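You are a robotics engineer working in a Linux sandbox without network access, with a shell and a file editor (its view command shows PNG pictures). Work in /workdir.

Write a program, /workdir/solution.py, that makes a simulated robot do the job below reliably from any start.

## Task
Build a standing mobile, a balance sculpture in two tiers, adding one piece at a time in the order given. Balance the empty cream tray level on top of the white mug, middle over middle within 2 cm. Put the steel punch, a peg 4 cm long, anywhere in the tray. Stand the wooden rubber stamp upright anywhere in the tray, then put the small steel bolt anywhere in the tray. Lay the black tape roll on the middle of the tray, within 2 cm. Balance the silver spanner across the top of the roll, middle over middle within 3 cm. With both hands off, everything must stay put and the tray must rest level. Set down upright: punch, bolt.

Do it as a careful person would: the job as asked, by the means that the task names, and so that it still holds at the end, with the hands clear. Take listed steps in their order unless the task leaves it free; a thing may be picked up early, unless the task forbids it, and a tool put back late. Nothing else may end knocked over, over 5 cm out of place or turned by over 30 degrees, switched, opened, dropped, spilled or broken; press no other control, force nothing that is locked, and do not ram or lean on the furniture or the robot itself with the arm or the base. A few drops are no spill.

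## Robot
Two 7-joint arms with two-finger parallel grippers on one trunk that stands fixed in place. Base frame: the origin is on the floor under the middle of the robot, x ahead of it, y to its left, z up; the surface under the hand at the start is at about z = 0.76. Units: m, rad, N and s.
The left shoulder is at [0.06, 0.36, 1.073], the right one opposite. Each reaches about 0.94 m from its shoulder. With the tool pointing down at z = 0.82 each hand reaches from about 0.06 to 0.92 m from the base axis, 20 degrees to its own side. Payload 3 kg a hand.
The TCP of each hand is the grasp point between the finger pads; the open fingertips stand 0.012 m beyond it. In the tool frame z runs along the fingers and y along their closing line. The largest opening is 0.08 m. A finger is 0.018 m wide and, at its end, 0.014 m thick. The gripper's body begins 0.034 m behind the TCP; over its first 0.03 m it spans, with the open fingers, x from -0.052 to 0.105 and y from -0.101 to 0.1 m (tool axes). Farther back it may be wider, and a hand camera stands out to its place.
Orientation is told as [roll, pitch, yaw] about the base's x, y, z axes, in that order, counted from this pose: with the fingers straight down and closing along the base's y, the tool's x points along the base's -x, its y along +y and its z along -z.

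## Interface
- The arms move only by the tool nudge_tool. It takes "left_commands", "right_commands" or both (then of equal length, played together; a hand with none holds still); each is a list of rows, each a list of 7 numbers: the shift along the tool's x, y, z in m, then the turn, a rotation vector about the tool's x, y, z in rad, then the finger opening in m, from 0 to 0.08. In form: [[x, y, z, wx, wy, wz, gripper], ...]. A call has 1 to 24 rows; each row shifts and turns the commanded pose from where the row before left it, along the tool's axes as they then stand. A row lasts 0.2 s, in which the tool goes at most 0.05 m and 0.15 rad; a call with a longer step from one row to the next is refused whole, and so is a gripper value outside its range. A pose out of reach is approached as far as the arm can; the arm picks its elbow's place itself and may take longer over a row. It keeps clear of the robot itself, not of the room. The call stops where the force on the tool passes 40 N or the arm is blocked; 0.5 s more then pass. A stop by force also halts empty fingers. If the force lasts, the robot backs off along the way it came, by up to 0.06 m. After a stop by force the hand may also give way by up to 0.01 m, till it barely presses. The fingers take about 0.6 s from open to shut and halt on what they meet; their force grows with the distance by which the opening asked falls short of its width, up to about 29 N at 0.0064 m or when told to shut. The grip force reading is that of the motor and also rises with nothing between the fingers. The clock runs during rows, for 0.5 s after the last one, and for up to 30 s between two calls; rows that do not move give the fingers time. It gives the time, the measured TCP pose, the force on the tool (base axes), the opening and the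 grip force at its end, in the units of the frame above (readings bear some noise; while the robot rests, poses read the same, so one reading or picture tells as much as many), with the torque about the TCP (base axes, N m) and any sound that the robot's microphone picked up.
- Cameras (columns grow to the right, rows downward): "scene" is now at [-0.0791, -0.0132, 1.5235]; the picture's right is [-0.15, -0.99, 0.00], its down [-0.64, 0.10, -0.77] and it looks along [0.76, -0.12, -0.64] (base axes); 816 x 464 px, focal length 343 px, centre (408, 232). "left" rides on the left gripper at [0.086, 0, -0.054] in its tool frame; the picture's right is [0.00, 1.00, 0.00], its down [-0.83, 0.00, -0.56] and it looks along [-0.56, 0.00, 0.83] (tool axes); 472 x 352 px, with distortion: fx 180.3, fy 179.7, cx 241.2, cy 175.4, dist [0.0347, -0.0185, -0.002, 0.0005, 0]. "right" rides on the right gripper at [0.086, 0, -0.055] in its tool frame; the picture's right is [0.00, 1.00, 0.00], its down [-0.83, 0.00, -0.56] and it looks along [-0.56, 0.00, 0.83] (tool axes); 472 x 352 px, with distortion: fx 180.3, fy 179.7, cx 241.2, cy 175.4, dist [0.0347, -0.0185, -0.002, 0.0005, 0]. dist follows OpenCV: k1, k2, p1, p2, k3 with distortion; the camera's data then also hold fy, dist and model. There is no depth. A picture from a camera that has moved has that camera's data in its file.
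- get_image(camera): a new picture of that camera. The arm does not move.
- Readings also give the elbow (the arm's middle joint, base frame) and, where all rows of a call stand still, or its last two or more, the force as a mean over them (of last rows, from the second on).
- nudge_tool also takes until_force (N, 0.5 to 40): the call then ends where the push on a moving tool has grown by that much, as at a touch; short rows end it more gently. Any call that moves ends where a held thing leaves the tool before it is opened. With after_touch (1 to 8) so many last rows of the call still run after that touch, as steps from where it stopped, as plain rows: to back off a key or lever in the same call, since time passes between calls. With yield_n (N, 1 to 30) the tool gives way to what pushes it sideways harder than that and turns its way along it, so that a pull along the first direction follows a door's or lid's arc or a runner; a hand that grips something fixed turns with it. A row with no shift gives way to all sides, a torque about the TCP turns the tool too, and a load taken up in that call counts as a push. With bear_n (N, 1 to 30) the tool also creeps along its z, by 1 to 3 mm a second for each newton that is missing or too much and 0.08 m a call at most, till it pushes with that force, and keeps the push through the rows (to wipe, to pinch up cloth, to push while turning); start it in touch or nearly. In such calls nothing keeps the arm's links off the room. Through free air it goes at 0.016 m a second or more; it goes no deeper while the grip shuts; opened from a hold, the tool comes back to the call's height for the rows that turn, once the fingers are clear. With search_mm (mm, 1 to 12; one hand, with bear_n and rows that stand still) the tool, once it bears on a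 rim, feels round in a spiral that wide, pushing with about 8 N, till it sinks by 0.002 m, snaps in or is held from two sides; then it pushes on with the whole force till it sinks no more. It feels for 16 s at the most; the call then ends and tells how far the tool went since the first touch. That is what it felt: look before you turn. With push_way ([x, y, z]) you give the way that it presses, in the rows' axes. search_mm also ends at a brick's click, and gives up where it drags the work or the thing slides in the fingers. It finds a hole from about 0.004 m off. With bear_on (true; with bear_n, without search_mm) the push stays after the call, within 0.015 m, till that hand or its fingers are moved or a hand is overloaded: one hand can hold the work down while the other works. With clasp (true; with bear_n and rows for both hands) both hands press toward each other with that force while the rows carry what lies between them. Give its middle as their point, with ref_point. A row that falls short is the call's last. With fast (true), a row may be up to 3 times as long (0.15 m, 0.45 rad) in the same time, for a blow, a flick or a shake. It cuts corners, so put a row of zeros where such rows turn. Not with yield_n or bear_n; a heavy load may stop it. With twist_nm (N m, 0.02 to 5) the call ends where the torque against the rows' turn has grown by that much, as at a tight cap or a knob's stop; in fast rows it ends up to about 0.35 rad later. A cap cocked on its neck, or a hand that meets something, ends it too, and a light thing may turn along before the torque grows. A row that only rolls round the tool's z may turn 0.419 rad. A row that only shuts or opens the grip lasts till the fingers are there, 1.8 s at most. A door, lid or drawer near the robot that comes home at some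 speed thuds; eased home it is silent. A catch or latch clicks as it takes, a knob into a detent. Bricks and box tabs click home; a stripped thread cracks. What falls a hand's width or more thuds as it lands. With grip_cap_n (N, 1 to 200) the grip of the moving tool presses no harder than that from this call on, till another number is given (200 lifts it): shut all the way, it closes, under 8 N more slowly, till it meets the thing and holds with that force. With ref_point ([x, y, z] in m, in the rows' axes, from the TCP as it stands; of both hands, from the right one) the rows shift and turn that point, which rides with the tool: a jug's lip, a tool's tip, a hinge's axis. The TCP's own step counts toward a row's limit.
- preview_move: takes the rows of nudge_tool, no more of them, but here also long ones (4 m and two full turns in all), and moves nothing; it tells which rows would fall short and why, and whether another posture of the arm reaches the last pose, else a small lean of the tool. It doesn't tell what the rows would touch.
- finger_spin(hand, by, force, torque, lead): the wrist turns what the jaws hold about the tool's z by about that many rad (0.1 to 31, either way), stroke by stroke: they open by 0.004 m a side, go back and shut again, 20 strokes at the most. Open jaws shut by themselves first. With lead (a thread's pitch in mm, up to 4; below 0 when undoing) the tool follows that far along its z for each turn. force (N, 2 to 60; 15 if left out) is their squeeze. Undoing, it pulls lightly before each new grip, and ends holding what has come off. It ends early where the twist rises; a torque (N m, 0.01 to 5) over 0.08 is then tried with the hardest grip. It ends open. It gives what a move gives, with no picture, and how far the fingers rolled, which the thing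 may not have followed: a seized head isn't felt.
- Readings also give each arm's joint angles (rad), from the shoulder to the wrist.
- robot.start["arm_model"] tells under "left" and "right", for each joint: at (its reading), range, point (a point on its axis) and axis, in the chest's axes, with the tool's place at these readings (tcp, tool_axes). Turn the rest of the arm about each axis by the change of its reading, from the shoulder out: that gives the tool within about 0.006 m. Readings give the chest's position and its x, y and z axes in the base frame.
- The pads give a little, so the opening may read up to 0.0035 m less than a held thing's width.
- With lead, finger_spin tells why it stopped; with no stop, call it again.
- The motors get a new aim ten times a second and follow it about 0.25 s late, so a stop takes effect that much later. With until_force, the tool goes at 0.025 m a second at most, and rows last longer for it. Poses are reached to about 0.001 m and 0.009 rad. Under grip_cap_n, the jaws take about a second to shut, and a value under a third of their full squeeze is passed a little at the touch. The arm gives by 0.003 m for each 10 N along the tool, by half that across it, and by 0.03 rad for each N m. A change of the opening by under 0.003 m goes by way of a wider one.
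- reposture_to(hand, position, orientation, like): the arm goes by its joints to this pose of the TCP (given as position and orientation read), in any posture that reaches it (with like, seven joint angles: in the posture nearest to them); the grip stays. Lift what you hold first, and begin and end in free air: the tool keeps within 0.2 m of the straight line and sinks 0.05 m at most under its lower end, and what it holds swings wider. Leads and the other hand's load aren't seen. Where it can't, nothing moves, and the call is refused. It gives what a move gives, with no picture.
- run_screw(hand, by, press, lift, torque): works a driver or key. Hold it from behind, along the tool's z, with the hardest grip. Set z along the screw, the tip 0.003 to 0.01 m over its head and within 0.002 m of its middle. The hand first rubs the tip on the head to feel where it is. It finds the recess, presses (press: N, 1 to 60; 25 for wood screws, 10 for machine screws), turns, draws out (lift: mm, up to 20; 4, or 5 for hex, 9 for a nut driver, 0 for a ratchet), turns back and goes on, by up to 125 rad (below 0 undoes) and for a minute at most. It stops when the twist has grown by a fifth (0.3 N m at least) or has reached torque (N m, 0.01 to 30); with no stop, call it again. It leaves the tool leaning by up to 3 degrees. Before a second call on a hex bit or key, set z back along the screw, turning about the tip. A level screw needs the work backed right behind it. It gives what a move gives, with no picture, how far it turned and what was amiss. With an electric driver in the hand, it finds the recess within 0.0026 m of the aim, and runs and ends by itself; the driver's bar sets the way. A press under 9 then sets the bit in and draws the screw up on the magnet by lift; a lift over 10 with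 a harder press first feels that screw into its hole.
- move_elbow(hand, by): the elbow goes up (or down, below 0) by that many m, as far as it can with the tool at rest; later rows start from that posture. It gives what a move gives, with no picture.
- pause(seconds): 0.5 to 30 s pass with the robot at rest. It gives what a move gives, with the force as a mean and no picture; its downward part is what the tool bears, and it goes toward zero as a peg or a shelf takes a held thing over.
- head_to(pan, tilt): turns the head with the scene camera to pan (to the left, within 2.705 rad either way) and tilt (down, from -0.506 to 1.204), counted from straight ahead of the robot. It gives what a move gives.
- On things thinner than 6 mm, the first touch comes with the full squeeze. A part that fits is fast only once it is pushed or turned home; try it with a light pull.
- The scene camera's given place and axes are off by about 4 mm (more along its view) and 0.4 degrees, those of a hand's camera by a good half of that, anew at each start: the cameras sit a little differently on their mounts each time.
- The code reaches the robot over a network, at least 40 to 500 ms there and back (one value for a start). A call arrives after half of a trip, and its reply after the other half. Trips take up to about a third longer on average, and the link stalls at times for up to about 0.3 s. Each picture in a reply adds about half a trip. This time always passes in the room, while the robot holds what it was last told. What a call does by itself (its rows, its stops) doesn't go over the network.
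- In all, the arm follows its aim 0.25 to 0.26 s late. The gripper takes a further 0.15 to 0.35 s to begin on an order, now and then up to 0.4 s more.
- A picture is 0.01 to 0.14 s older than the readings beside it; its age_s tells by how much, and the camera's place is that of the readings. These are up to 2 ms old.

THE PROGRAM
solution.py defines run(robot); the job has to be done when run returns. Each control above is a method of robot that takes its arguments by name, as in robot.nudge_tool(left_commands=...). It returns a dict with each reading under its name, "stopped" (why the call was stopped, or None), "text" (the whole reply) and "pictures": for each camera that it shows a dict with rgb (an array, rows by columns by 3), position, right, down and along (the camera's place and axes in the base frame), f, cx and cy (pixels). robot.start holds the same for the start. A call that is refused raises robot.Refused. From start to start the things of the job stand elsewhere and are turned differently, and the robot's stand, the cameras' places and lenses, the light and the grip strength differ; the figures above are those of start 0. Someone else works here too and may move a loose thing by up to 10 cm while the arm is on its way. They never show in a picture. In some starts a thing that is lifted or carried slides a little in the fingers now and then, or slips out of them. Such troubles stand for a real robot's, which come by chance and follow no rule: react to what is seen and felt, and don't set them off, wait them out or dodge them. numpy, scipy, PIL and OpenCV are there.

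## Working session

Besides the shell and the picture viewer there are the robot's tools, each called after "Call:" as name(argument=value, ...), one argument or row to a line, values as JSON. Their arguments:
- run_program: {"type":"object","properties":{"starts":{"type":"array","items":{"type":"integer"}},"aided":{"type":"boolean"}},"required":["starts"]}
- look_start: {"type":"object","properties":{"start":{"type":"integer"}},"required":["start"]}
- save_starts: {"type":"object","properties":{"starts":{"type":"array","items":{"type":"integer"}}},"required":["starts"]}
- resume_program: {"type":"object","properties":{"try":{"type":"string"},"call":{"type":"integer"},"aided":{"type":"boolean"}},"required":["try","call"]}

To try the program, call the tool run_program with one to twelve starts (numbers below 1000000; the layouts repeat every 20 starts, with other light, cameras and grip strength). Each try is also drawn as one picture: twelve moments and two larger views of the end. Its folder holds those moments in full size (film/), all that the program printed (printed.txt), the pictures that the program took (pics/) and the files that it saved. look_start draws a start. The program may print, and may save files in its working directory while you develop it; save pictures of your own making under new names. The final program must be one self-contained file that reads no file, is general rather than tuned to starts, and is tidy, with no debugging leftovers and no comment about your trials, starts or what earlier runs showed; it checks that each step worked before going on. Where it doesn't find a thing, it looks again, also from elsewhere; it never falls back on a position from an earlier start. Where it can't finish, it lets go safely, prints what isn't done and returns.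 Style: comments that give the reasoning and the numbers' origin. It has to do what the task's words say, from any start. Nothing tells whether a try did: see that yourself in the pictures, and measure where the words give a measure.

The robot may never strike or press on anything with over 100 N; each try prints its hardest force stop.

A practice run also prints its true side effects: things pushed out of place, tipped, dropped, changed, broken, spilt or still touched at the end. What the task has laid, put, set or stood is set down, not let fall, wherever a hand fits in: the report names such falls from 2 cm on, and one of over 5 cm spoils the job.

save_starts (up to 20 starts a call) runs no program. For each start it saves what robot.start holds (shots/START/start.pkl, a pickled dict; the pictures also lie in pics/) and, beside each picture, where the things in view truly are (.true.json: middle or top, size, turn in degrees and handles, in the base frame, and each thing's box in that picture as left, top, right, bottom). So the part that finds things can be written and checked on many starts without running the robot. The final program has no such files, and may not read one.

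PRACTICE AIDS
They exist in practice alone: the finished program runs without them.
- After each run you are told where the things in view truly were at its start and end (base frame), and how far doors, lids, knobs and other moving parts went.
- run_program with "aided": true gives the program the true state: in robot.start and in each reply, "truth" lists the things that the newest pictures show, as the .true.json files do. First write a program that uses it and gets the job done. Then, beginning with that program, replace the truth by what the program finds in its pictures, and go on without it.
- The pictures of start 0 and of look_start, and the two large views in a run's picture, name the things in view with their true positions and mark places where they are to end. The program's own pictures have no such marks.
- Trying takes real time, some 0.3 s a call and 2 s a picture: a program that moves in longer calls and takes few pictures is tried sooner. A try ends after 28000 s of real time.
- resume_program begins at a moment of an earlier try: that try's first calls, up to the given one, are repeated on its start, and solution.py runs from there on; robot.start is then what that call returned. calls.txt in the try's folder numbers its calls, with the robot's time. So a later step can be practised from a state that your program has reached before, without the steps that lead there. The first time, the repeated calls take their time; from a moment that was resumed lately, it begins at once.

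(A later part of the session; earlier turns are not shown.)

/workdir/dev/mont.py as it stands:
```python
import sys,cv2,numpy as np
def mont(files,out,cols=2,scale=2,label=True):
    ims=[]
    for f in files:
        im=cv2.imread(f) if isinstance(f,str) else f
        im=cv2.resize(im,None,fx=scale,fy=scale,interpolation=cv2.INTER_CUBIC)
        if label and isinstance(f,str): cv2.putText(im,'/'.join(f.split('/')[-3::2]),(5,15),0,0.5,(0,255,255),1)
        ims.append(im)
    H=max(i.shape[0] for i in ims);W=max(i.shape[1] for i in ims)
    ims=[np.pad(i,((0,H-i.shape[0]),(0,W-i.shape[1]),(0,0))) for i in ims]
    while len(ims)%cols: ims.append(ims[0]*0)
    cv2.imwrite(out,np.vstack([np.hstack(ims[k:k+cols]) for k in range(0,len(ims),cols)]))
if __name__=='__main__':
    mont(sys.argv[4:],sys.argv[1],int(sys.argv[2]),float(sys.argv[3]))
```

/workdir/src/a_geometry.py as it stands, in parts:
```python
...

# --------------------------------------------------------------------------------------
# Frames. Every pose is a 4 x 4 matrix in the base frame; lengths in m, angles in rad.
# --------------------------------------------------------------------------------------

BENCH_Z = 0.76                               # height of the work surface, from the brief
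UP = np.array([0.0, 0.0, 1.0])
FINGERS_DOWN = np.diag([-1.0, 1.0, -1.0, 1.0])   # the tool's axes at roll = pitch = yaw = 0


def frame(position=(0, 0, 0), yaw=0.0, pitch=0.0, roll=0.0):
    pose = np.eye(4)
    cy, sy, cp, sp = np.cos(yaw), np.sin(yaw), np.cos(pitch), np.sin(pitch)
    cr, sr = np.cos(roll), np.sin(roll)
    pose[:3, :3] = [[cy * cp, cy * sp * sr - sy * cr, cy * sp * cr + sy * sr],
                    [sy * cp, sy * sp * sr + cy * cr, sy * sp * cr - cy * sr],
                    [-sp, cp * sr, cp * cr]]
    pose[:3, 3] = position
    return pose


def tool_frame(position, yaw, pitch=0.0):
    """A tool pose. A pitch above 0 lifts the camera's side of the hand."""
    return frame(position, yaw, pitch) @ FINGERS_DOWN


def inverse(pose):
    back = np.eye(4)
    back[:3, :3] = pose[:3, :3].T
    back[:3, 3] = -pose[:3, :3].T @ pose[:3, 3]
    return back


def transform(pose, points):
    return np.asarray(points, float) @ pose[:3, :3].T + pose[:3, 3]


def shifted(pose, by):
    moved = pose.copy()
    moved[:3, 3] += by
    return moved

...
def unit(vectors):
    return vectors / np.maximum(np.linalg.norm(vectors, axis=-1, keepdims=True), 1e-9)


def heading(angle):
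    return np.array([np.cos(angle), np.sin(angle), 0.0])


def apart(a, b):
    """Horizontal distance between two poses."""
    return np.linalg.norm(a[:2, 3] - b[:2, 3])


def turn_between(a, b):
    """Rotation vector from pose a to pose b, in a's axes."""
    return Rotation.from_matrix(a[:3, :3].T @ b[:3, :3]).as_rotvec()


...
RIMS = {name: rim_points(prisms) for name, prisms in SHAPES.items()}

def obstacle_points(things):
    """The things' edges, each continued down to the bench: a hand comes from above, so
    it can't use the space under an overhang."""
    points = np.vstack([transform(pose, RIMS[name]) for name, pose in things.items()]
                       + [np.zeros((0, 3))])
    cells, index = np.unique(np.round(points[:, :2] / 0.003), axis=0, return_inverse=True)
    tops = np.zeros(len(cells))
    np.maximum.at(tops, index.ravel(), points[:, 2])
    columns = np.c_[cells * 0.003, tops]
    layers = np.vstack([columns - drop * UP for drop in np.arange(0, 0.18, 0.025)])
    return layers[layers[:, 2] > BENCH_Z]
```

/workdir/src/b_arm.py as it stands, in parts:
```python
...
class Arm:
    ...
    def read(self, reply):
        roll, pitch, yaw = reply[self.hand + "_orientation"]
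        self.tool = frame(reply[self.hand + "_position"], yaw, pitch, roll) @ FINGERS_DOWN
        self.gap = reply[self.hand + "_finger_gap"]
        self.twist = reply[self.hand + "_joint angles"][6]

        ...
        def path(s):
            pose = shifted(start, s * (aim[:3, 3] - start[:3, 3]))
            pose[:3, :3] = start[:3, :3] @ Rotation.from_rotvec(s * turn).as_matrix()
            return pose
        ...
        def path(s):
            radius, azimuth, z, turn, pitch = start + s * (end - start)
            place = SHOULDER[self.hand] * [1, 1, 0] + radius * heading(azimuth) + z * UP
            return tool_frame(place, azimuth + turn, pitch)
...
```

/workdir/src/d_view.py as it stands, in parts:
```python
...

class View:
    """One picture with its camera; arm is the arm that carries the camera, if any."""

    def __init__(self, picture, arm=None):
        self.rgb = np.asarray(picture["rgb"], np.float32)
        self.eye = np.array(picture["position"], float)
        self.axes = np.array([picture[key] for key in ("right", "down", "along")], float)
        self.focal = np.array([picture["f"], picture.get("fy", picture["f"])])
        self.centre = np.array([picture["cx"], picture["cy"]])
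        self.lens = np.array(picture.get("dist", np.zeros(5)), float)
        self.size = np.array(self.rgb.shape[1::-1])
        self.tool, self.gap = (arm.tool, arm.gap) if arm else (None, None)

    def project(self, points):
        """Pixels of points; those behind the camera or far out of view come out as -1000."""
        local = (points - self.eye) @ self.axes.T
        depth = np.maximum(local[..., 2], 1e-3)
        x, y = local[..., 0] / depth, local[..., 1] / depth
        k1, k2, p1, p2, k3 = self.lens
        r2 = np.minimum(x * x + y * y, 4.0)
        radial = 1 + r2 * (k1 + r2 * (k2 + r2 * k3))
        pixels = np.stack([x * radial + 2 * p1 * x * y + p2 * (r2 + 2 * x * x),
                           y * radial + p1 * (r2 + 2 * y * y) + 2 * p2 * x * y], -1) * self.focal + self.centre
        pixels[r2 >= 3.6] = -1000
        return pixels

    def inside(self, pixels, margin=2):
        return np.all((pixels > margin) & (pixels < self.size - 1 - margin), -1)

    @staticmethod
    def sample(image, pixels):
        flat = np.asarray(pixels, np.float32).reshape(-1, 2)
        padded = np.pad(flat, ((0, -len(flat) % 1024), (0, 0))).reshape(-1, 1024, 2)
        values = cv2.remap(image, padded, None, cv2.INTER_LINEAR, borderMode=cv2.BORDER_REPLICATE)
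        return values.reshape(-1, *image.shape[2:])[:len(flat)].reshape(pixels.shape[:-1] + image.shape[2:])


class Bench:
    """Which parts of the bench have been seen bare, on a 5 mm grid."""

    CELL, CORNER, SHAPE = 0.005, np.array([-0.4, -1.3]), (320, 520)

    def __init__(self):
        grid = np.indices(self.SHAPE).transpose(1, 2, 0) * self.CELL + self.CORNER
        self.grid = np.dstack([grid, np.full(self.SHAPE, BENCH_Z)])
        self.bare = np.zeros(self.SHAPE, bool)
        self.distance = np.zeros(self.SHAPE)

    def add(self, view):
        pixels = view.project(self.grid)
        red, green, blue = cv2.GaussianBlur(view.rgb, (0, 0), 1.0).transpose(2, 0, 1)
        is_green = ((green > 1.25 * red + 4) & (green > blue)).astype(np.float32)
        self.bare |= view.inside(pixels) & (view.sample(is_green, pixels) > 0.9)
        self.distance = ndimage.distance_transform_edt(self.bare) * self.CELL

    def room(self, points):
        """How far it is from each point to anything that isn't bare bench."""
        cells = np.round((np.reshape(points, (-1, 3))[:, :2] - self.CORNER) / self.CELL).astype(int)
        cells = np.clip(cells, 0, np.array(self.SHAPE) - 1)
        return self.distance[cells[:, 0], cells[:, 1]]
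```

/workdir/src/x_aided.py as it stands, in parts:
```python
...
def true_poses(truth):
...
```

View /workdir/view/m.png

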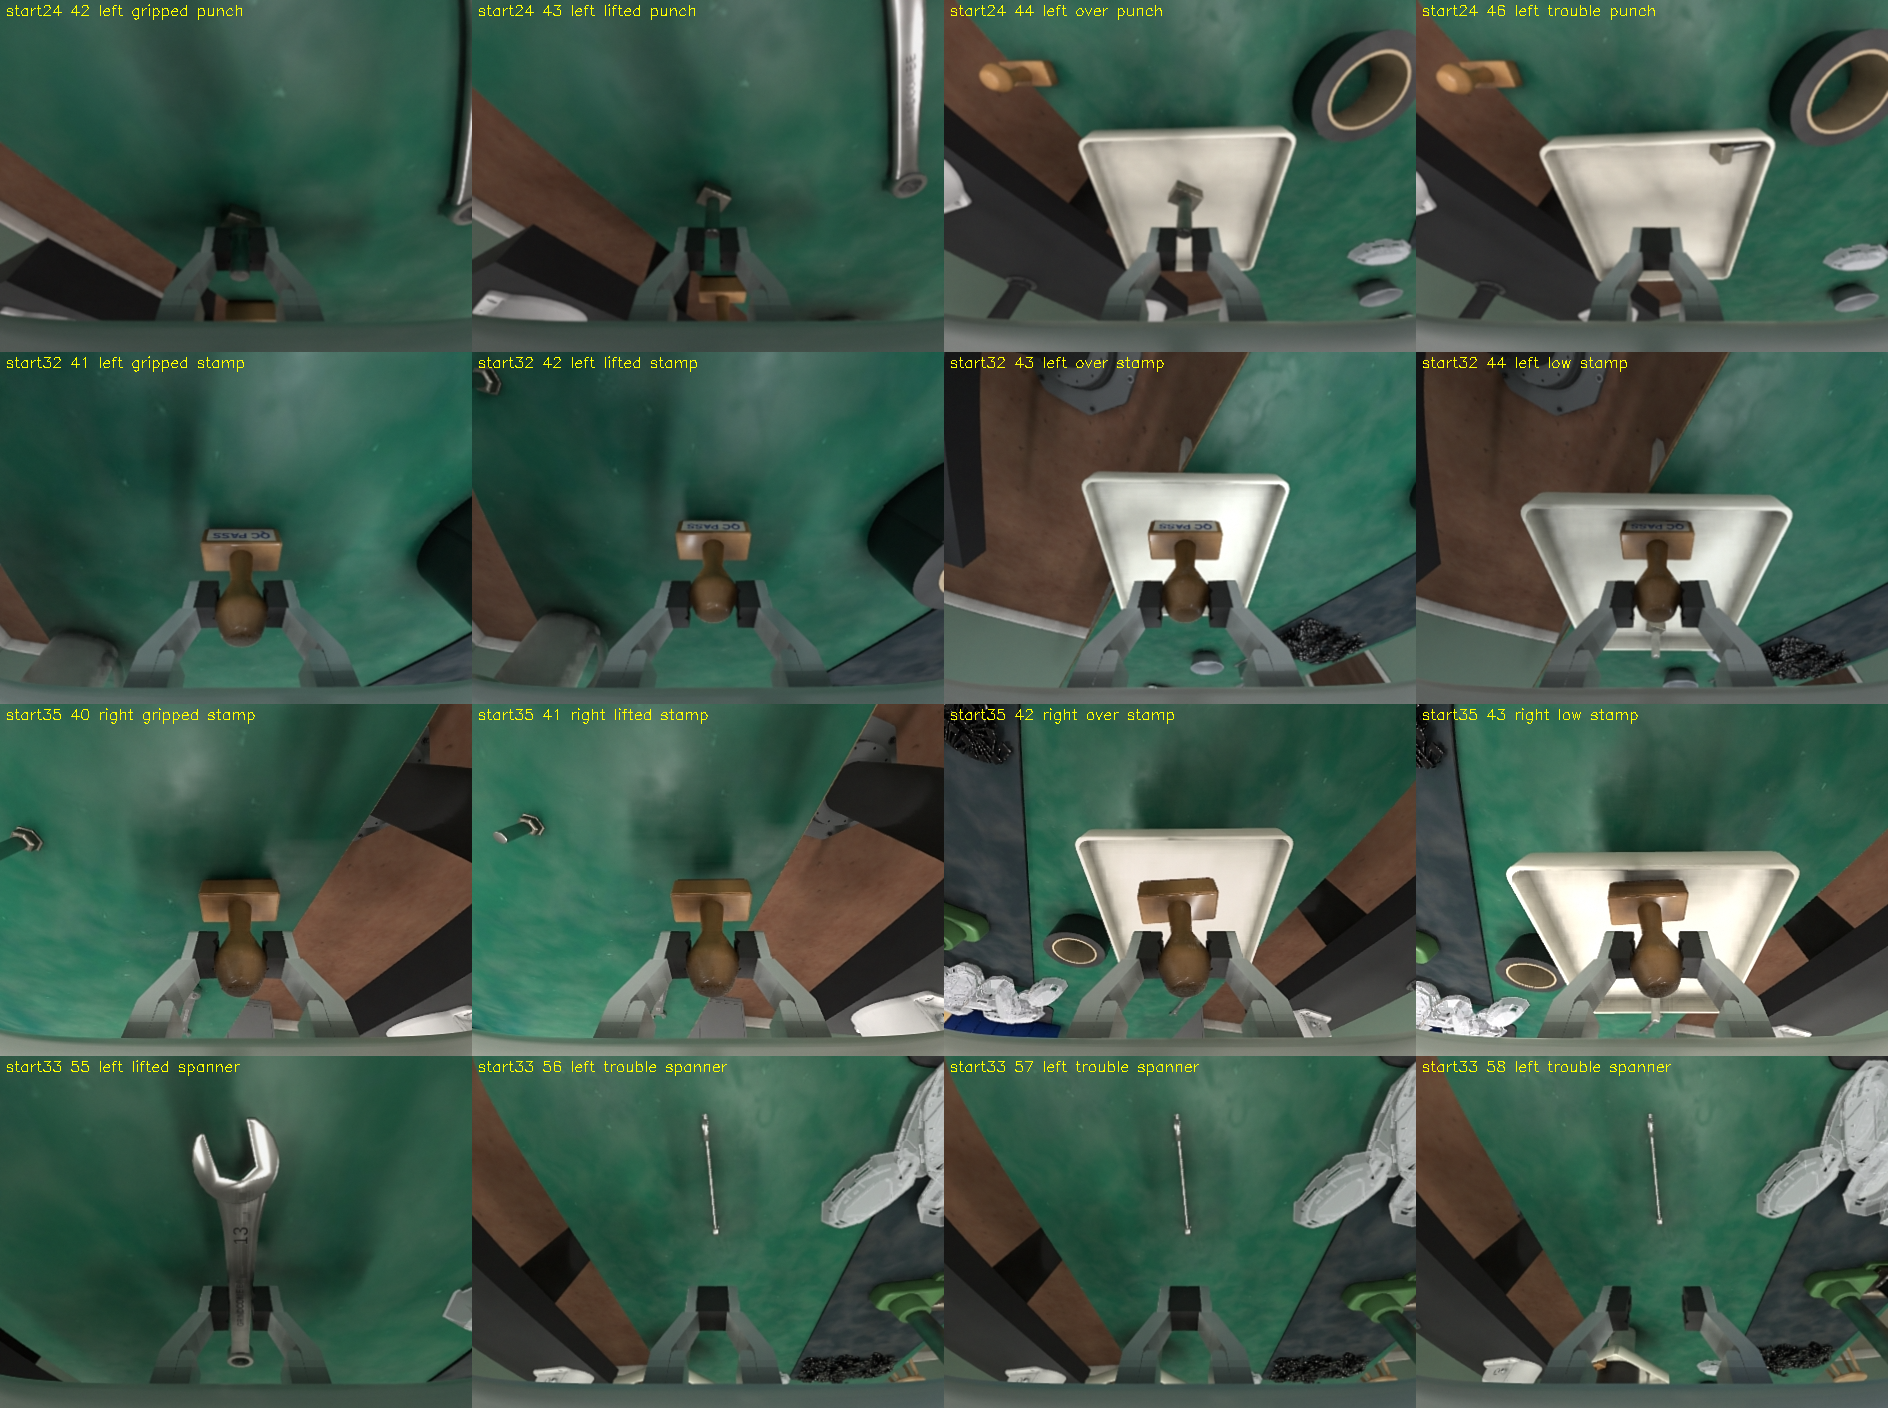

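```bash
cd /workdir; cat > dev/data.py <<'E'
import sys,pickle,cv2,glob,os,numpy as np
sys.path.insert(0,'/workdir/dev')
from mont import mont
import types
def build(parts=('a_geometry','b_arm','c_plan','d_view','x_aided')):
    m=types.ModuleType('S');src=''.join(open(f'/workdir/src/{p}.py').read() for p in parts)
    open('/tmp/S_build.py','w').write(src);exec(compile(src,'/tmp/S_build.py','exec'),m.__dict__);return m
S=build()
RUNS=sorted(os.path.basename(os.path.dirname(p)) for p in glob.glob('/workdir/runs/*/log.pkl'))
def load(run): return pickle.load(open(f'/workdir/runs/{run}/log.pkl','rb'))
def img(e): return cv2.imdecode(e['pic']['rgb'],1)
class A: pass
def arm_of(e):
    if e['cam']=='scene': return None
    a=A();h=e['cam'];r=e['read'];ro,pi,ya=r[h+'_orientation']
    a.tool=S.frame(r[h+'_position'],ya,pi,ro)@S.FINGERS_DOWN;a.gap=r[h+'_finger_gap'];a.hand=h;return a
def view(e):
    p=dict(e['pic']);p['rgb']=img(e);return S.View(p,arm_of(e))
def truth(e): return S.true_poses(e['truth'])
def crop(v,pts,size=300,margin=8,over=None,gain=1.0):
    px=v.project(pts);px=px[px[:,0]>-900];lo=px.min(0)-margin;hi=px.max(0)+margin;c=(lo+hi)/2;h=(hi-lo).max()/2;k=size/(2*h)
    M=np.array([[k,0,size/2-k*c[0]],[0,k,size/2-k*c[1]]])
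    im=cv2.warpAffine(np.clip(v.rgb[:,:,::-1]*gain,0,255).astype(np.uint8),M,(size,size),flags=cv2.INTER_CUBIC)
    for col,q in (over or []):
        for x,y in q@M[:,:2].T+M[:,2]: cv2.circle(im,(int(round(x*4)),int(round(y*4))),4,col,-1,cv2.LINE_AA,2)
    return im
E
cat > /tmp/t.py <<'E'
from data import *
ims=[]
for name,tags in (('punch',['near punch','over punch','low spanner']),('bolt',['near bolt','over bolt','low spanner']),('stamp',['near stamp','over stamp','low roll']),('spanner',['hover spanner','lifted spanner','near spanner'])):
    for run in ('005_start0','006_start25'):
        L=load(run)
        for tag in tags:
            e=[e for e in L if e['tag']==tag][-1];T=truth(e);v=view(e)
            if name not in T: ims.append(np.zeros((300,300,3),np.uint8));continue
            P=S.transform(T[name][0],S.RIMS[name])
            ims.append(crop(v,P,over=[((0,0,255),v.project(P))],gain=1.3))
mont(ims,'/workdir/view/m.png',6,1)
E
PYTHONPATH=dev python /tmp/t.py
```

```text
Traceback (most recent call last):
  File "/tmp/t.py", line 1, in <module>
    from data import *
  File "/workdir/dev/data.py", line 1, in <module>
    import sys,pickle,cv2,glob,os,numpy as np
ModuleNotFoundError: No module named 'cv2'
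```

View /workdir/view/m.png

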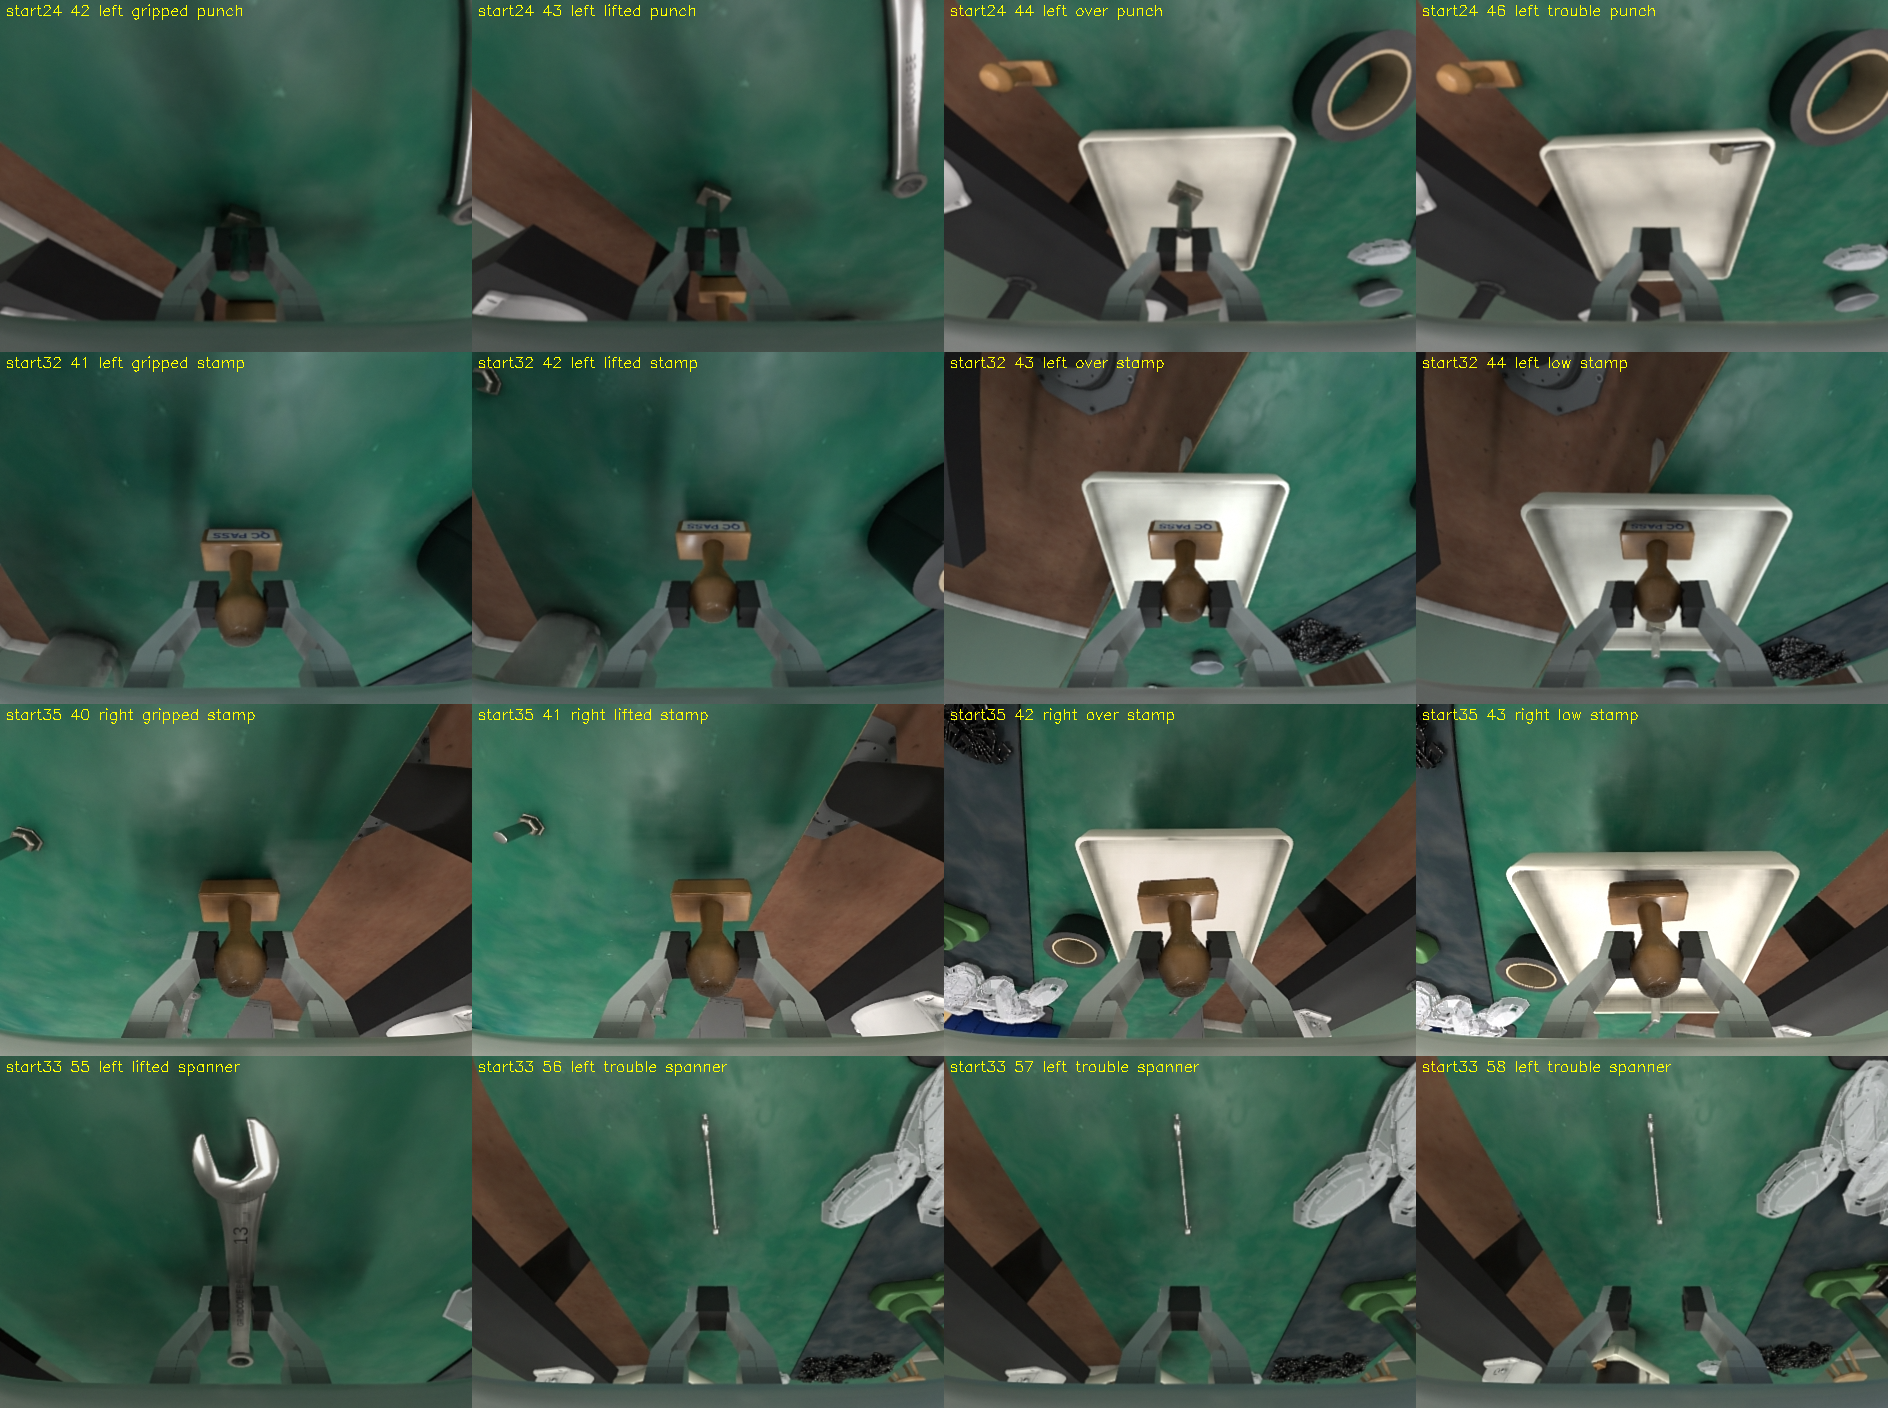

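```bash
cd /workdir/dev; cp /tmp/t.py t.py; python t.py && echo ok
```

```text
ok
```

View /workdir/view/m.png

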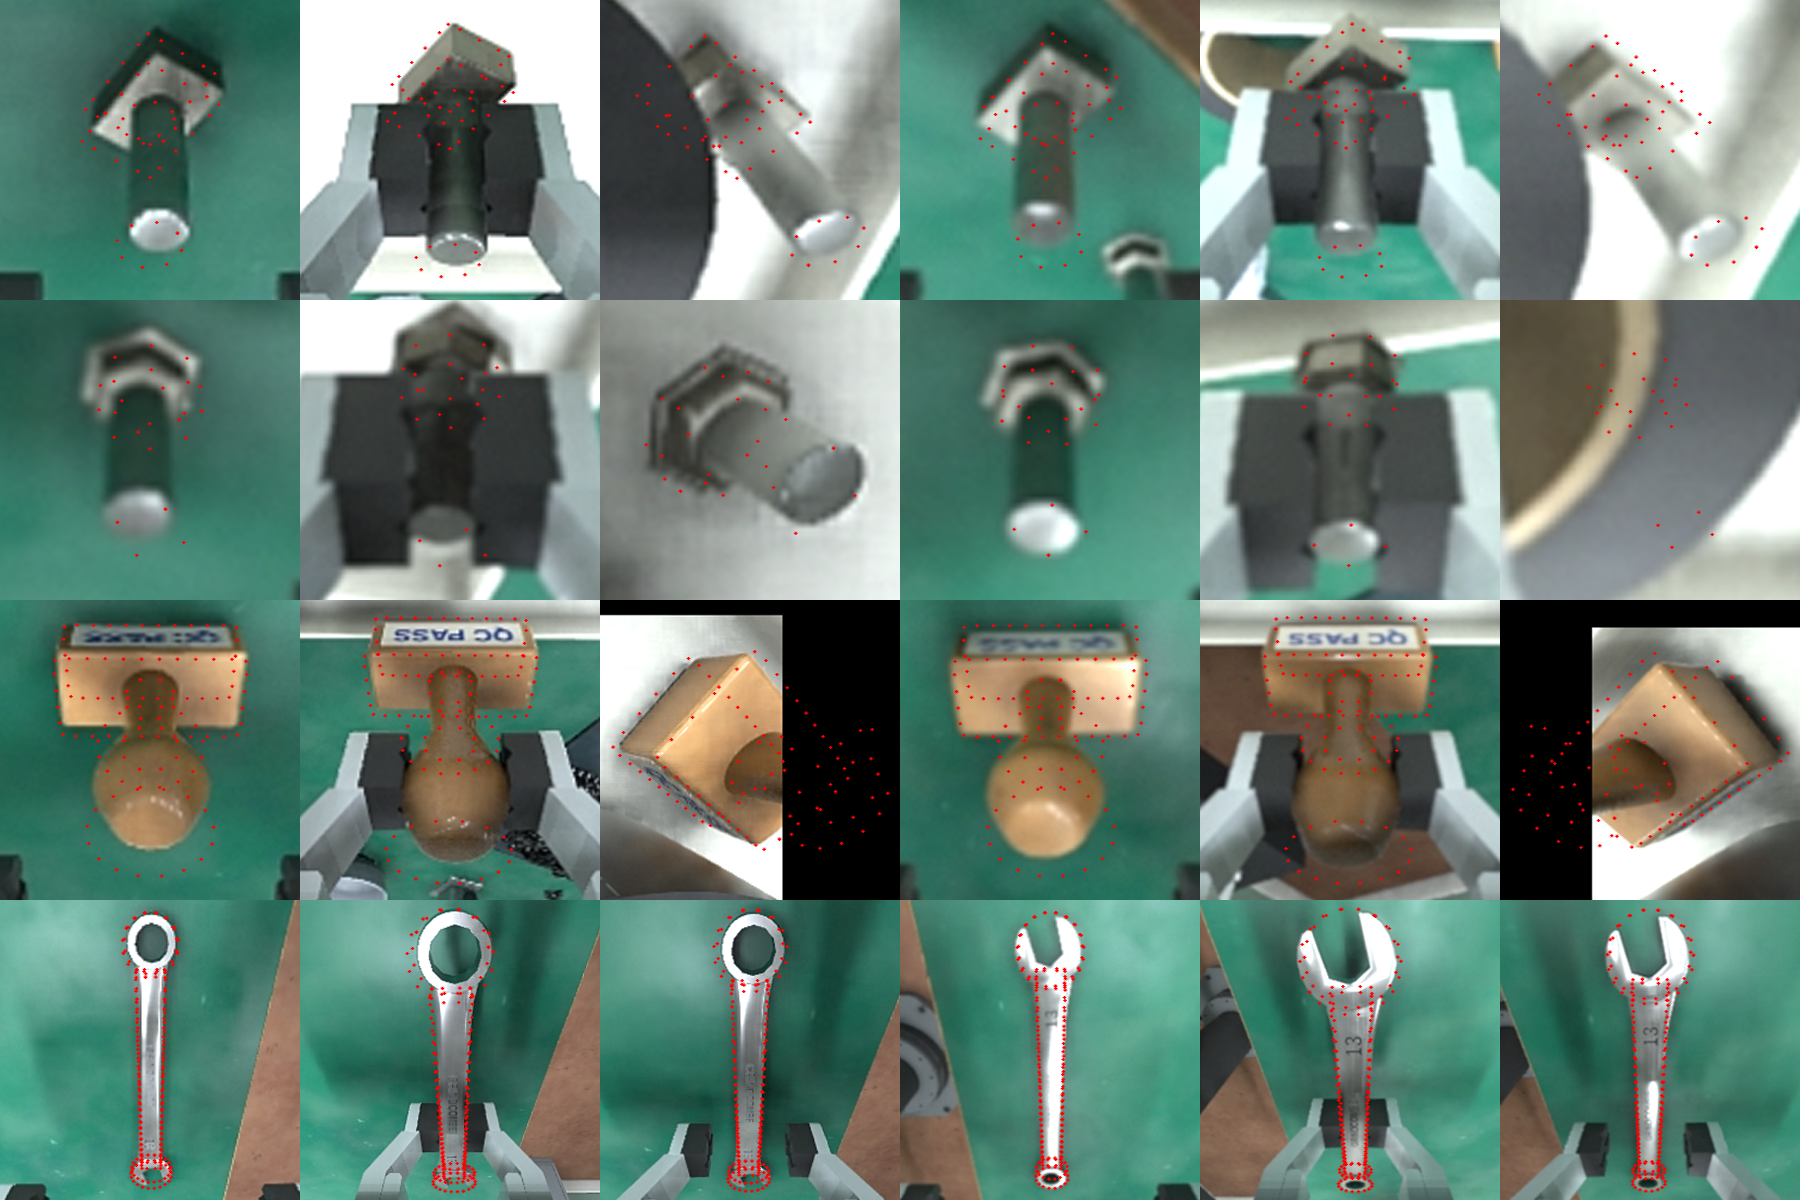

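```bash
cd /workdir/src; python - <<'E'
s=open('a_geometry.py').read()
i=s.index('# ----',s.index('def turn_between'))
s=s[:i]+'''# --------------------------------------------------------------------------------------
# The things. Each has its origin in the middle of its underside and its x along its
# length. Overall sizes are the things' own; the others were measured in close-ups.
# --------------------------------------------------------------------------------------

def polygon(corners, z):
    """A level loop through the corners, with points at most 5 mm apart."""
    corners = np.asarray(corners, float)
    sides = [np.linspace(a, b, int(np.ceil(np.linalg.norm(b - a) / 0.005)), endpoint=False)
             for a, b in zip(corners, np.roll(corners, -1, 0))]
    return np.pad(np.vstack(sides), ((0, 0), (0, 1)), constant_values=z)


def circle(radius, z, x=0.0, sides=None):
    sides = sides or max(16, int(radius / 0.0007))
    return polygon([radius * heading(2 * np.pi * k / sides)[:2] + (x, 0) for k in range(sides)], z)


def box(half_x, half_y, z, corner=0.0003, x=0.0):
    hubs = np.array([(1, 1), (-1, 1), (-1, -1), (1, -1)]) * (half_x - corner, half_y - corner) + (x, 0)
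    arc = np.linspace(0, 1, 5 if corner > 0.003 else 2)
    return polygon([hub + corner * heading((k + s) * np.pi / 2)[:2] for k, hub in enumerate(hubs) for s in arc], z)


# parts: convex bodies, each spanned by some loops; marks: further edges, each a loop on
# the top of the part with that number.
Shape = namedtuple("Shape", "parts marks")
MUG_TOP, TRAY_FLOOR, TRAY_TOP, ROLL_TOP = 0.095, 0.004, 0.025, 0.048
def make_shapes(**o):
  D = dict(mug_r0=0.037, mug_r1=0.039, mug_in=0.035, h0=0.022, h1=0.08, tray_c=0.012, tray_b=0.002, tray_w=0.004, punch_f=0.008, punch_r=0.005, punch_t=0.04,
     st_z0=0.002, st_z1=0.02, st_n=0.006, st_nz=0.036, st_k0=0.0105, st_k0z=0.047, st_kz=0.057, st_k=0.013, st_t=0.009, st_x=0.026, st_y=0.013, bolt_h=0.005, bolt_hr=0.0075, bolt_r=0.004, bolt_t=0.026,
     roll_r=0.0575, roll_c=0.041, roll_i=0.038, sp_w=0.0065, sp_z=0.005, sp_rr=0.0105, sp_rx=-0.0765, sp_rz=0.008, sp_h=0.007, sp_or=0.014, sp_ox=0.074, sp_oz=0.006)
  D.update(o); d = type("D", (), D)
  make_shapes.D = D
  return {
    "mug": Shape([[circle(d.mug_r0, 0), circle(d.mug_r1, MUG_TOP)],
                  [box(0.012, 0.006, d.h0, x=0.05), box(0.019, 0.006, d.h0 + 0.018, x=0.058),
                   box(0.019, 0.006, d.h1 - 0.015, x=0.058), box(0.012, 0.006, d.h1, x=0.05)]],
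                 [(0, circle(d.mug_r1, MUG_TOP)), (0, circle(d.mug_in, MUG_TOP))]),
    "tray": Shape([[box(0.11 - d.tray_b, 0.095 - d.tray_b, 0, d.tray_c), box(0.11, 0.095, TRAY_TOP, d.tray_c)]],
                  [(0, box(0.11 - d.tray_w, 0.095 - d.tray_w, TRAY_TOP, 0.008))]),
    "punch": Shape([[box(0.011, 0.008, 0), box(0.011, 0.008, d.punch_f)], [circle(d.punch_r, d.punch_f), circle(d.punch_r, d.punch_t)]],
                   [(0, box(0.011, 0.008, d.punch_f)), (1, circle(d.punch_r, d.punch_t))]),
    "stamp": Shape([[box(d.st_x, d.st_y, d.st_z0), box(d.st_x, d.st_y, d.st_z1)], [circle(d.st_n, d.st_z1), circle(d.st_n, d.st_nz)],
                    [circle(d.st_n, d.st_nz), circle(d.st_k0, d.st_k0z), circle(d.st_k, d.st_kz), circle(d.st_t, 0.07)]],
                   []),
    "bolt": Shape([[circle(d.bolt_hr, 0, sides=6), circle(d.bolt_hr, d.bolt_h, sides=6)], [circle(d.bolt_r, d.bolt_h), circle(d.bolt_r, d.bolt_t)]],
                  [(0, circle(d.bolt_hr, d.bolt_h, sides=6)), (1, circle(d.bolt_r, d.bolt_t))]),
    "roll": Shape([[circle(d.roll_r, 0), circle(d.roll_r, ROLL_TOP)]],
                  [(0, circle(radius, ROLL_TOP)) for radius in (d.roll_r, d.roll_c, d.roll_i)]),
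    "spanner": Shape([[box(0.066, d.sp_w, 0.002), box(0.066, d.sp_w, d.sp_z)],
                      [circle(d.sp_rr, 0, d.sp_rx), circle(d.sp_rr, d.sp_rz, d.sp_rx)],
                      [circle(d.sp_or, 0.001, d.sp_ox), circle(d.sp_or, d.sp_oz, d.sp_ox)]],
                     [(1, circle(d.sp_h, d.sp_rz, d.sp_rx))]),
  }
SHAPES = make_shapes()
PIECES = ("punch", "stamp", "bolt", "roll", "spanner")   # what goes on the tray, in order
RIMS = {name: np.vstack(sum(shape.parts, []) + [loop for _, loop in shape.marks]) for name, shape in SHAPES.items()}


'''+s[s.index('def obstacle_points'):]
open('a_geometry.py','w').write(s)

s=open('d_view.py').read()
s=s.replace('''        self.tool, self.gap = (arm.tool, arm.gap) if arm else (None, None)
''','''        self.tool, self.gap = (arm.tool, arm.gap) if arm else (None, None)
        self.open = self.uncovered()
        self.fields = {0: self.edge_field()}

    def uncovered(self):
        """1 where the picture shows the room, 0 on its border and on the camera's own hand."""
        mask = np.pad(np.ones(self.size[::-1] - 6, np.float32), 3)
        if self.tool is not None:
            mask[int(0.895 * self.size[1]):] = 0
            for side in (-1, 1):
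                for steps in FINGER_OUTLINE:
                    corners = [(x * half, side * (self.gap / 2 + y), z)
                               for half, inner, outer, z in steps for x in (-1, 1) for y in (inner, outer)]
                    hull = cv2.convexHull(self.project(transform(self.tool, corners)).astype(np.int32))
                    cv2.fillConvexPoly(mask, hull, 0)
        return mask

    def edge_field(self):
        """The direction of each edge as a vector of twice its angle, so that it doesn't matter
        which side is lighter. Its length is about 1 on any clear edge, whatever its contrast."""
        levels = cv2.GaussianBlur(np.log(self.rgb + P.log), (0, 0), P.sigma)
        gx, gy = (cv2.Sobel(levels, cv2.CV_32F, *order) / 8 for order in ((1, 0), (0, 1)))
        xx, xy, yy = (gx * gx).sum(2), (gx * gy).sum(2), (gy * gy).sum(2)
        strength = np.sqrt(xx + yy) + 1e-6
        peak = cv2.dilate(strength, np.ones((P.win, P.win)))
        floor = max(P.eps, P.med * np.median(strength))
        scale = self.open / strength / np.hypot(peak, floor) * (strength / peak) ** P.pow
        return np.dstack([(xx - yy) * scale, 2 * xy * scale]).astype(np.float32)

    def field(self, level):
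        """The edges, spread over about 2 ** level / 2 pixels."""
        if level not in self.fields:
            self.fields[level] = cv2.GaussianBlur(self.fields[0], (0, 0), 2 ** level / 2)
        return self.fields[level]

    def shadow(self, points):
        """Where points appear on a level plane 1 m under the camera."""
        return (points[:, :2] - self.eye[:2]) / np.maximum(self.eye[2] - points[:, 2:], 0.003)
''')
s=s.replace('''class View:''','''class P:
    log, sigma, win, eps, med, pow = 25.0, 0.6, 3, 0.03, 3.0, 0.0


# A finger as three convex pieces, each between two sections: half width, distance of the
# inner and of the outer face from the pad, and place along the tool.
FINGER_OUTLINE = [((0.0095, 0.0, 0.0145, 0.013), (0.0095, 0.0, 0.0145, -0.008)),
                  ((0.0095, 0.002, 0.0145, -0.004), (0.012, 0.008, 0.029, -0.04))]


class View:''')
s=s.replace('''class Bench:''','''Fit = namedtuple("Fit", "score seen pose")


def contour(view, loops, pose):
    """The loop round a convex part as the camera sees it."""
    points = transform(pose, np.vstack(loops))
    return points[cv2.convexHull(view.shadow(points).astype(np.float32), returnPoints=False)[:, 0]]


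def covers(view, loop, points, margin):
    """Which points appear inside a convex loop, by more than margin (m)."""
    corners, spots = view.shadow(loop), view.shadow(points)
    inward = unit(np.roll(corners, -1, 0) - corners) @ np.array([[0, 1], [-1, 0]])
    depth = (spots @ inward.T - np.sum(corners * inward, 1)).min(1)
    return depth * (view.eye[2] - points[:, 2]) > margin


def along(loop, spacing):
    """Evenly spaced points on a loop, and its direction at each."""
    sides = np.roll(loop, -1, 0) - loop
    ends = np.cumsum(np.linalg.norm(sides, axis=1))
    count = max(4, int(ends[-1] / spacing))
    marks = (np.arange(count) + 0.5) * ends[-1] / count
    k = np.searchsorted(ends, marks)
    directions = unit(sides[k])
    return loop[k] + sides[k] - directions * (ends[k] - marks)[:, None], directions


def in_front(view, name, pose, things):
    """The contours of the other things that may hide this one: those on a higher level,
    and those on the same level that are nearer."""
    def level(name, pose):
        return transform(pose, RIMS[name])[:, 2].min(), np.linalg.norm(pose[:2, 3] - view.eye[:2])
    z, distance = level(name, pose)
    loops = []
    for other, other_pose in things.items():
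        other_z, other_distance = level(other, other_pose)
        if other != name and (other_z > z + 0.003 or (other_z > z - 0.003 and other_distance < distance)):
            loops += [contour(view, part, other_pose) for part in SHAPES[other].parts]
    return loops


def edges(view, name, pose, screens):
    """The edges of a thing that the camera can see: points, their pixels, their normals in
    the form of View.edge_field, and the share of its edges that isn't hidden."""
    shape = SHAPES[name]
    loops = [contour(view, part, pose) for part in shape.parts]
    distances = [np.linalg.norm(loop.mean(0) - view.eye) for loop in loops]
    marks = [(k, transform(pose, loop)) for k, loop in shape.marks]
    marks = [(k, loop) for k, loop in marks if (view.eye - loop[0]) @ pose[:3, 2] > 0]
    spacing = np.ptp(RIMS[name], axis=0).max() / 28
    samples = [along(loop, spacing) for loop in loops + [loop for _, loop in marks]]
    owner = np.repeat(list(range(len(loops))) + [k for k, _ in marks], [len(points) for points, _ in samples])
    points, directions = (np.vstack(column) for column in zip(*samples))
    shown = np.ones(len(points), bool)
    for k, loop in enumerate(loops if len(loops) > 1 else ()):
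        behind = np.take(distances, owner) > distances[k]
        if name in ("mug", "spanner"):      # their parts run into each other
            behind = owner != k if name == "spanner" else owner > k
        shown &= ~(behind & covers(view, loop, points, 0.0003))
    points, directions = points[shown], directions[shown]
    pixels = view.project(points)
    shown = view.sample(view.open, pixels) > 0.99
    for loop in screens:
        shown &= ~covers(view, loop, points, -0.002)
    dx, dy = unit(view.project(points + 0.001 * directions) - pixels).T
    normals = np.c_[dy * dy - dx * dx, -2 * dx * dy]
    return points[shown], pixels[shown], normals[shown], shown.mean()


def moved(pose, motion, hub):
    """A pose after a motion: a shift and a rotation vector about the hub."""
    change = frame(hub + motion[:3])
    change[:3, :3] = Rotation.from_rotvec(motion[3:]).as_matrix()
    return change @ frame(-hub) @ pose


def step_fit(view, name, pose, freedoms, hub, screens, steps=5):
    """One round of the fit: tries a grid of motions within the freedoms, on edges blurred
    to match the grid. Gives the best Fit, and the freedoms that are left after it."""
    points, pixels, normals, seen = edges(view, name, pose, screens)
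    if len(points) < 10:
        return Fit(0.0, 0.0, pose), None
    slopes = np.array([view.project(points + 0.01 * (motion[:3] + np.cross(motion[3:], points - hub))) - pixels
                       for motion in freedoms]) * 100
    spans = np.percentile(np.linalg.norm(slopes, axis=2), 75, axis=1)
    pitch = max(spans.max() / steps, 0.25)
    counts = np.ceil(spans / pitch - 1e-6).clip(1, steps).astype(int)
    grid = np.stack(np.meshgrid(*[np.linspace(-1, 1, 2 * n + 1) for n in counts]), -1).reshape(-1, len(counts))
    level = int(np.clip(np.round(np.log2(pitch) + 0.3), 0, 5))
    values = view.sample(view.field(level), pixels + np.tensordot(grid, slopes, 1))
    # The small second term keeps a thing where it was along a freedom that the picture doesn't tell.
    scores = np.einsum("gpk,pk->g", values, normals) / len(points) - 0.002 * np.sum(grid ** 2, 1)
    best = np.argmax(scores)
    fit = Fit(scores[best], seen, moved(pose, grid[best] @ freedoms, hub))
    return fit, (1.3 * freedoms / counts[:, None] if pitch > 0.25 else None)


def fit_edges(view, name, pose, freedoms, screens=(), hub=None):
    """The pose within the freedoms (rows of greatest motions) whose edges best match the picture."""
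    freedoms, steps = np.array(freedoms, float), 5 if len(freedoms) < 4 else 3
    for _ in range(6):
        fit, freedoms = step_fit(view, name, pose, freedoms, pose[:3, 3] if hub is None else hub, screens, steps)
        if freedoms is None:
            break
        pose, steps = fit.pose, 3
    return fit


def sliding(shift, turn):
    """The freedoms of a thing on a level surface."""
    return [(shift, 0, 0, 0, 0, 0), (0, shift, 0, 0, 0, 0)] + [(0, 0, 0, 0, 0, turn)] * (turn > 0)


class Bench:''')
open('d_view.py','w').write(s)
E
cd ../dev; cat > t.py <<'E'
from data import *
import time
ims=[]
for run in ('005_start0','006_start25','006_start32'):
  L=load(run)
  for name,tag in (('punch','near punch'),('punch','lifted punch'),('bolt','near bolt'),('bolt','after bolt'),('stamp','near stamp'),('spanner','hover spanner'),('roll','near roll'),('tray','over roll'),('tray','near tray'),('mug','survey')):
            e=[e for e in L if e['tag']==tag and e['cam']!='scene'][-1];T={n:p for n,(p,t) in truth(e).items()};v=view(e)
            t0=time.time();sc=S.in_front(v,name,T[name],T)
            f=S.fit_edges(v,name,T[name],S.sliding(0.008,0 if name=='roll' else 0.15),sc)
            print(run,name,tag,'%.2f %.2f'%f[:2],np.round((f.pose-T[name])[:2,3]*1000,1),'%.0f ms'%((time.time()-t0)*1000))
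            P=S.transform(T[name],S.RIMS[name]);px=S.edges(v,name,f.pose,sc)[1]
            v.rgb[v.open==0,2]+=60
            ims.append(crop(v,S.edges(v,name,f.pose,sc)[0],over=[((0,0,255),px)],gain=1.3))
mont(ims,'/workdir/view/m.png',6,1)
E
python t.py
```

```text
005_start0 punch near punch 0.60 1.00 [0.6 2. ] 30 ms
005_start0 punch lifted punch 0.48 0.54 [0.2 1.1] 28 ms
005_start0 bolt near bolt 0.45 1.00 [-1.6 -2.8] 35 ms
005_start0 bolt after bolt 0.36 1.00 [-1.5 -1.5] 26 ms
005_start0 stamp near stamp 0.50 1.00 [0.7 0.6] 31 ms
005_start0 spanner hover spanner 0.58 1.00 [0.1 0.5] 38 ms
005_start0 roll near roll 0.52 0.88 [0.5 1.4] 40 ms
005_start0 tray over roll 0.77 0.36 [ 0.4 -0.4] 40 ms
005_start0 tray near tray 0.80 0.46 [-5.5 -1.4] 31 ms
005_start0 mug survey 0.71 1.00 [-1.6 -1.9] 36 ms
006_start25 punch near punch 0.60 1.00 [-1.4 -2.7] 30 ms
006_start25 punch lifted punch 0.52 0.47 [-0.6 -2.3] 26 ms
006_start25 bolt near bolt 0.44 1.00 [-1.2 -0.4] 33 ms
006_start25 bolt after bolt 0.42 1.00 [-0.7 -1.2] 30 ms
006_start25 stamp near stamp 0.57 1.00 [-1.6 -0.5] 37 ms
006_start25 spanner hover spanner 0.65 1.00 [-0.4 -1.6] 33 ms
006_start25 roll near roll 0.68 0.88 [ 0.5 -0.5] 36 ms
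006_start25 tray over roll 0.86 0.36 [2. 0.] 38 ms
006_start25 tray near tray 0.79 0.47 [-6.7 -0.1] 30 ms
006_start25 mug survey 0.67 1.00 [-1.3 -3.2] 27 ms
006_start32 punch near punch 0.62 1.00 [0.1 0. ] 30 ms
006_start32 punch lifted punch 0.66 0.48 [ 0.4 -1.3] 29 ms
006_start32 bolt near bolt 0.50 1.00 [ 0.4 -0.3] 33 ms
006_start32 bolt after bolt 0.38 1.00 [-2.3 -2.9] 28 ms
006_start32 stamp near stamp 0.62 1.00 [-0.4  0. ] 29 ms
006_start32 spanner hover spanner 0.58 1.00 [ 0.3 -0.9] 31 ms
006_start32 roll near roll 0.60 0.88 [0.6 2.1] 30 ms
006_start32 tray over roll 0.79 0.37 [-0.7 -1.7] 38 ms
006_start32 tray near tray 0.80 0.48 [ 2.4 -0.9] 29 ms
006_start32 mug survey 0.64 1.00 [-3.5 -0.2] 31 ms
```

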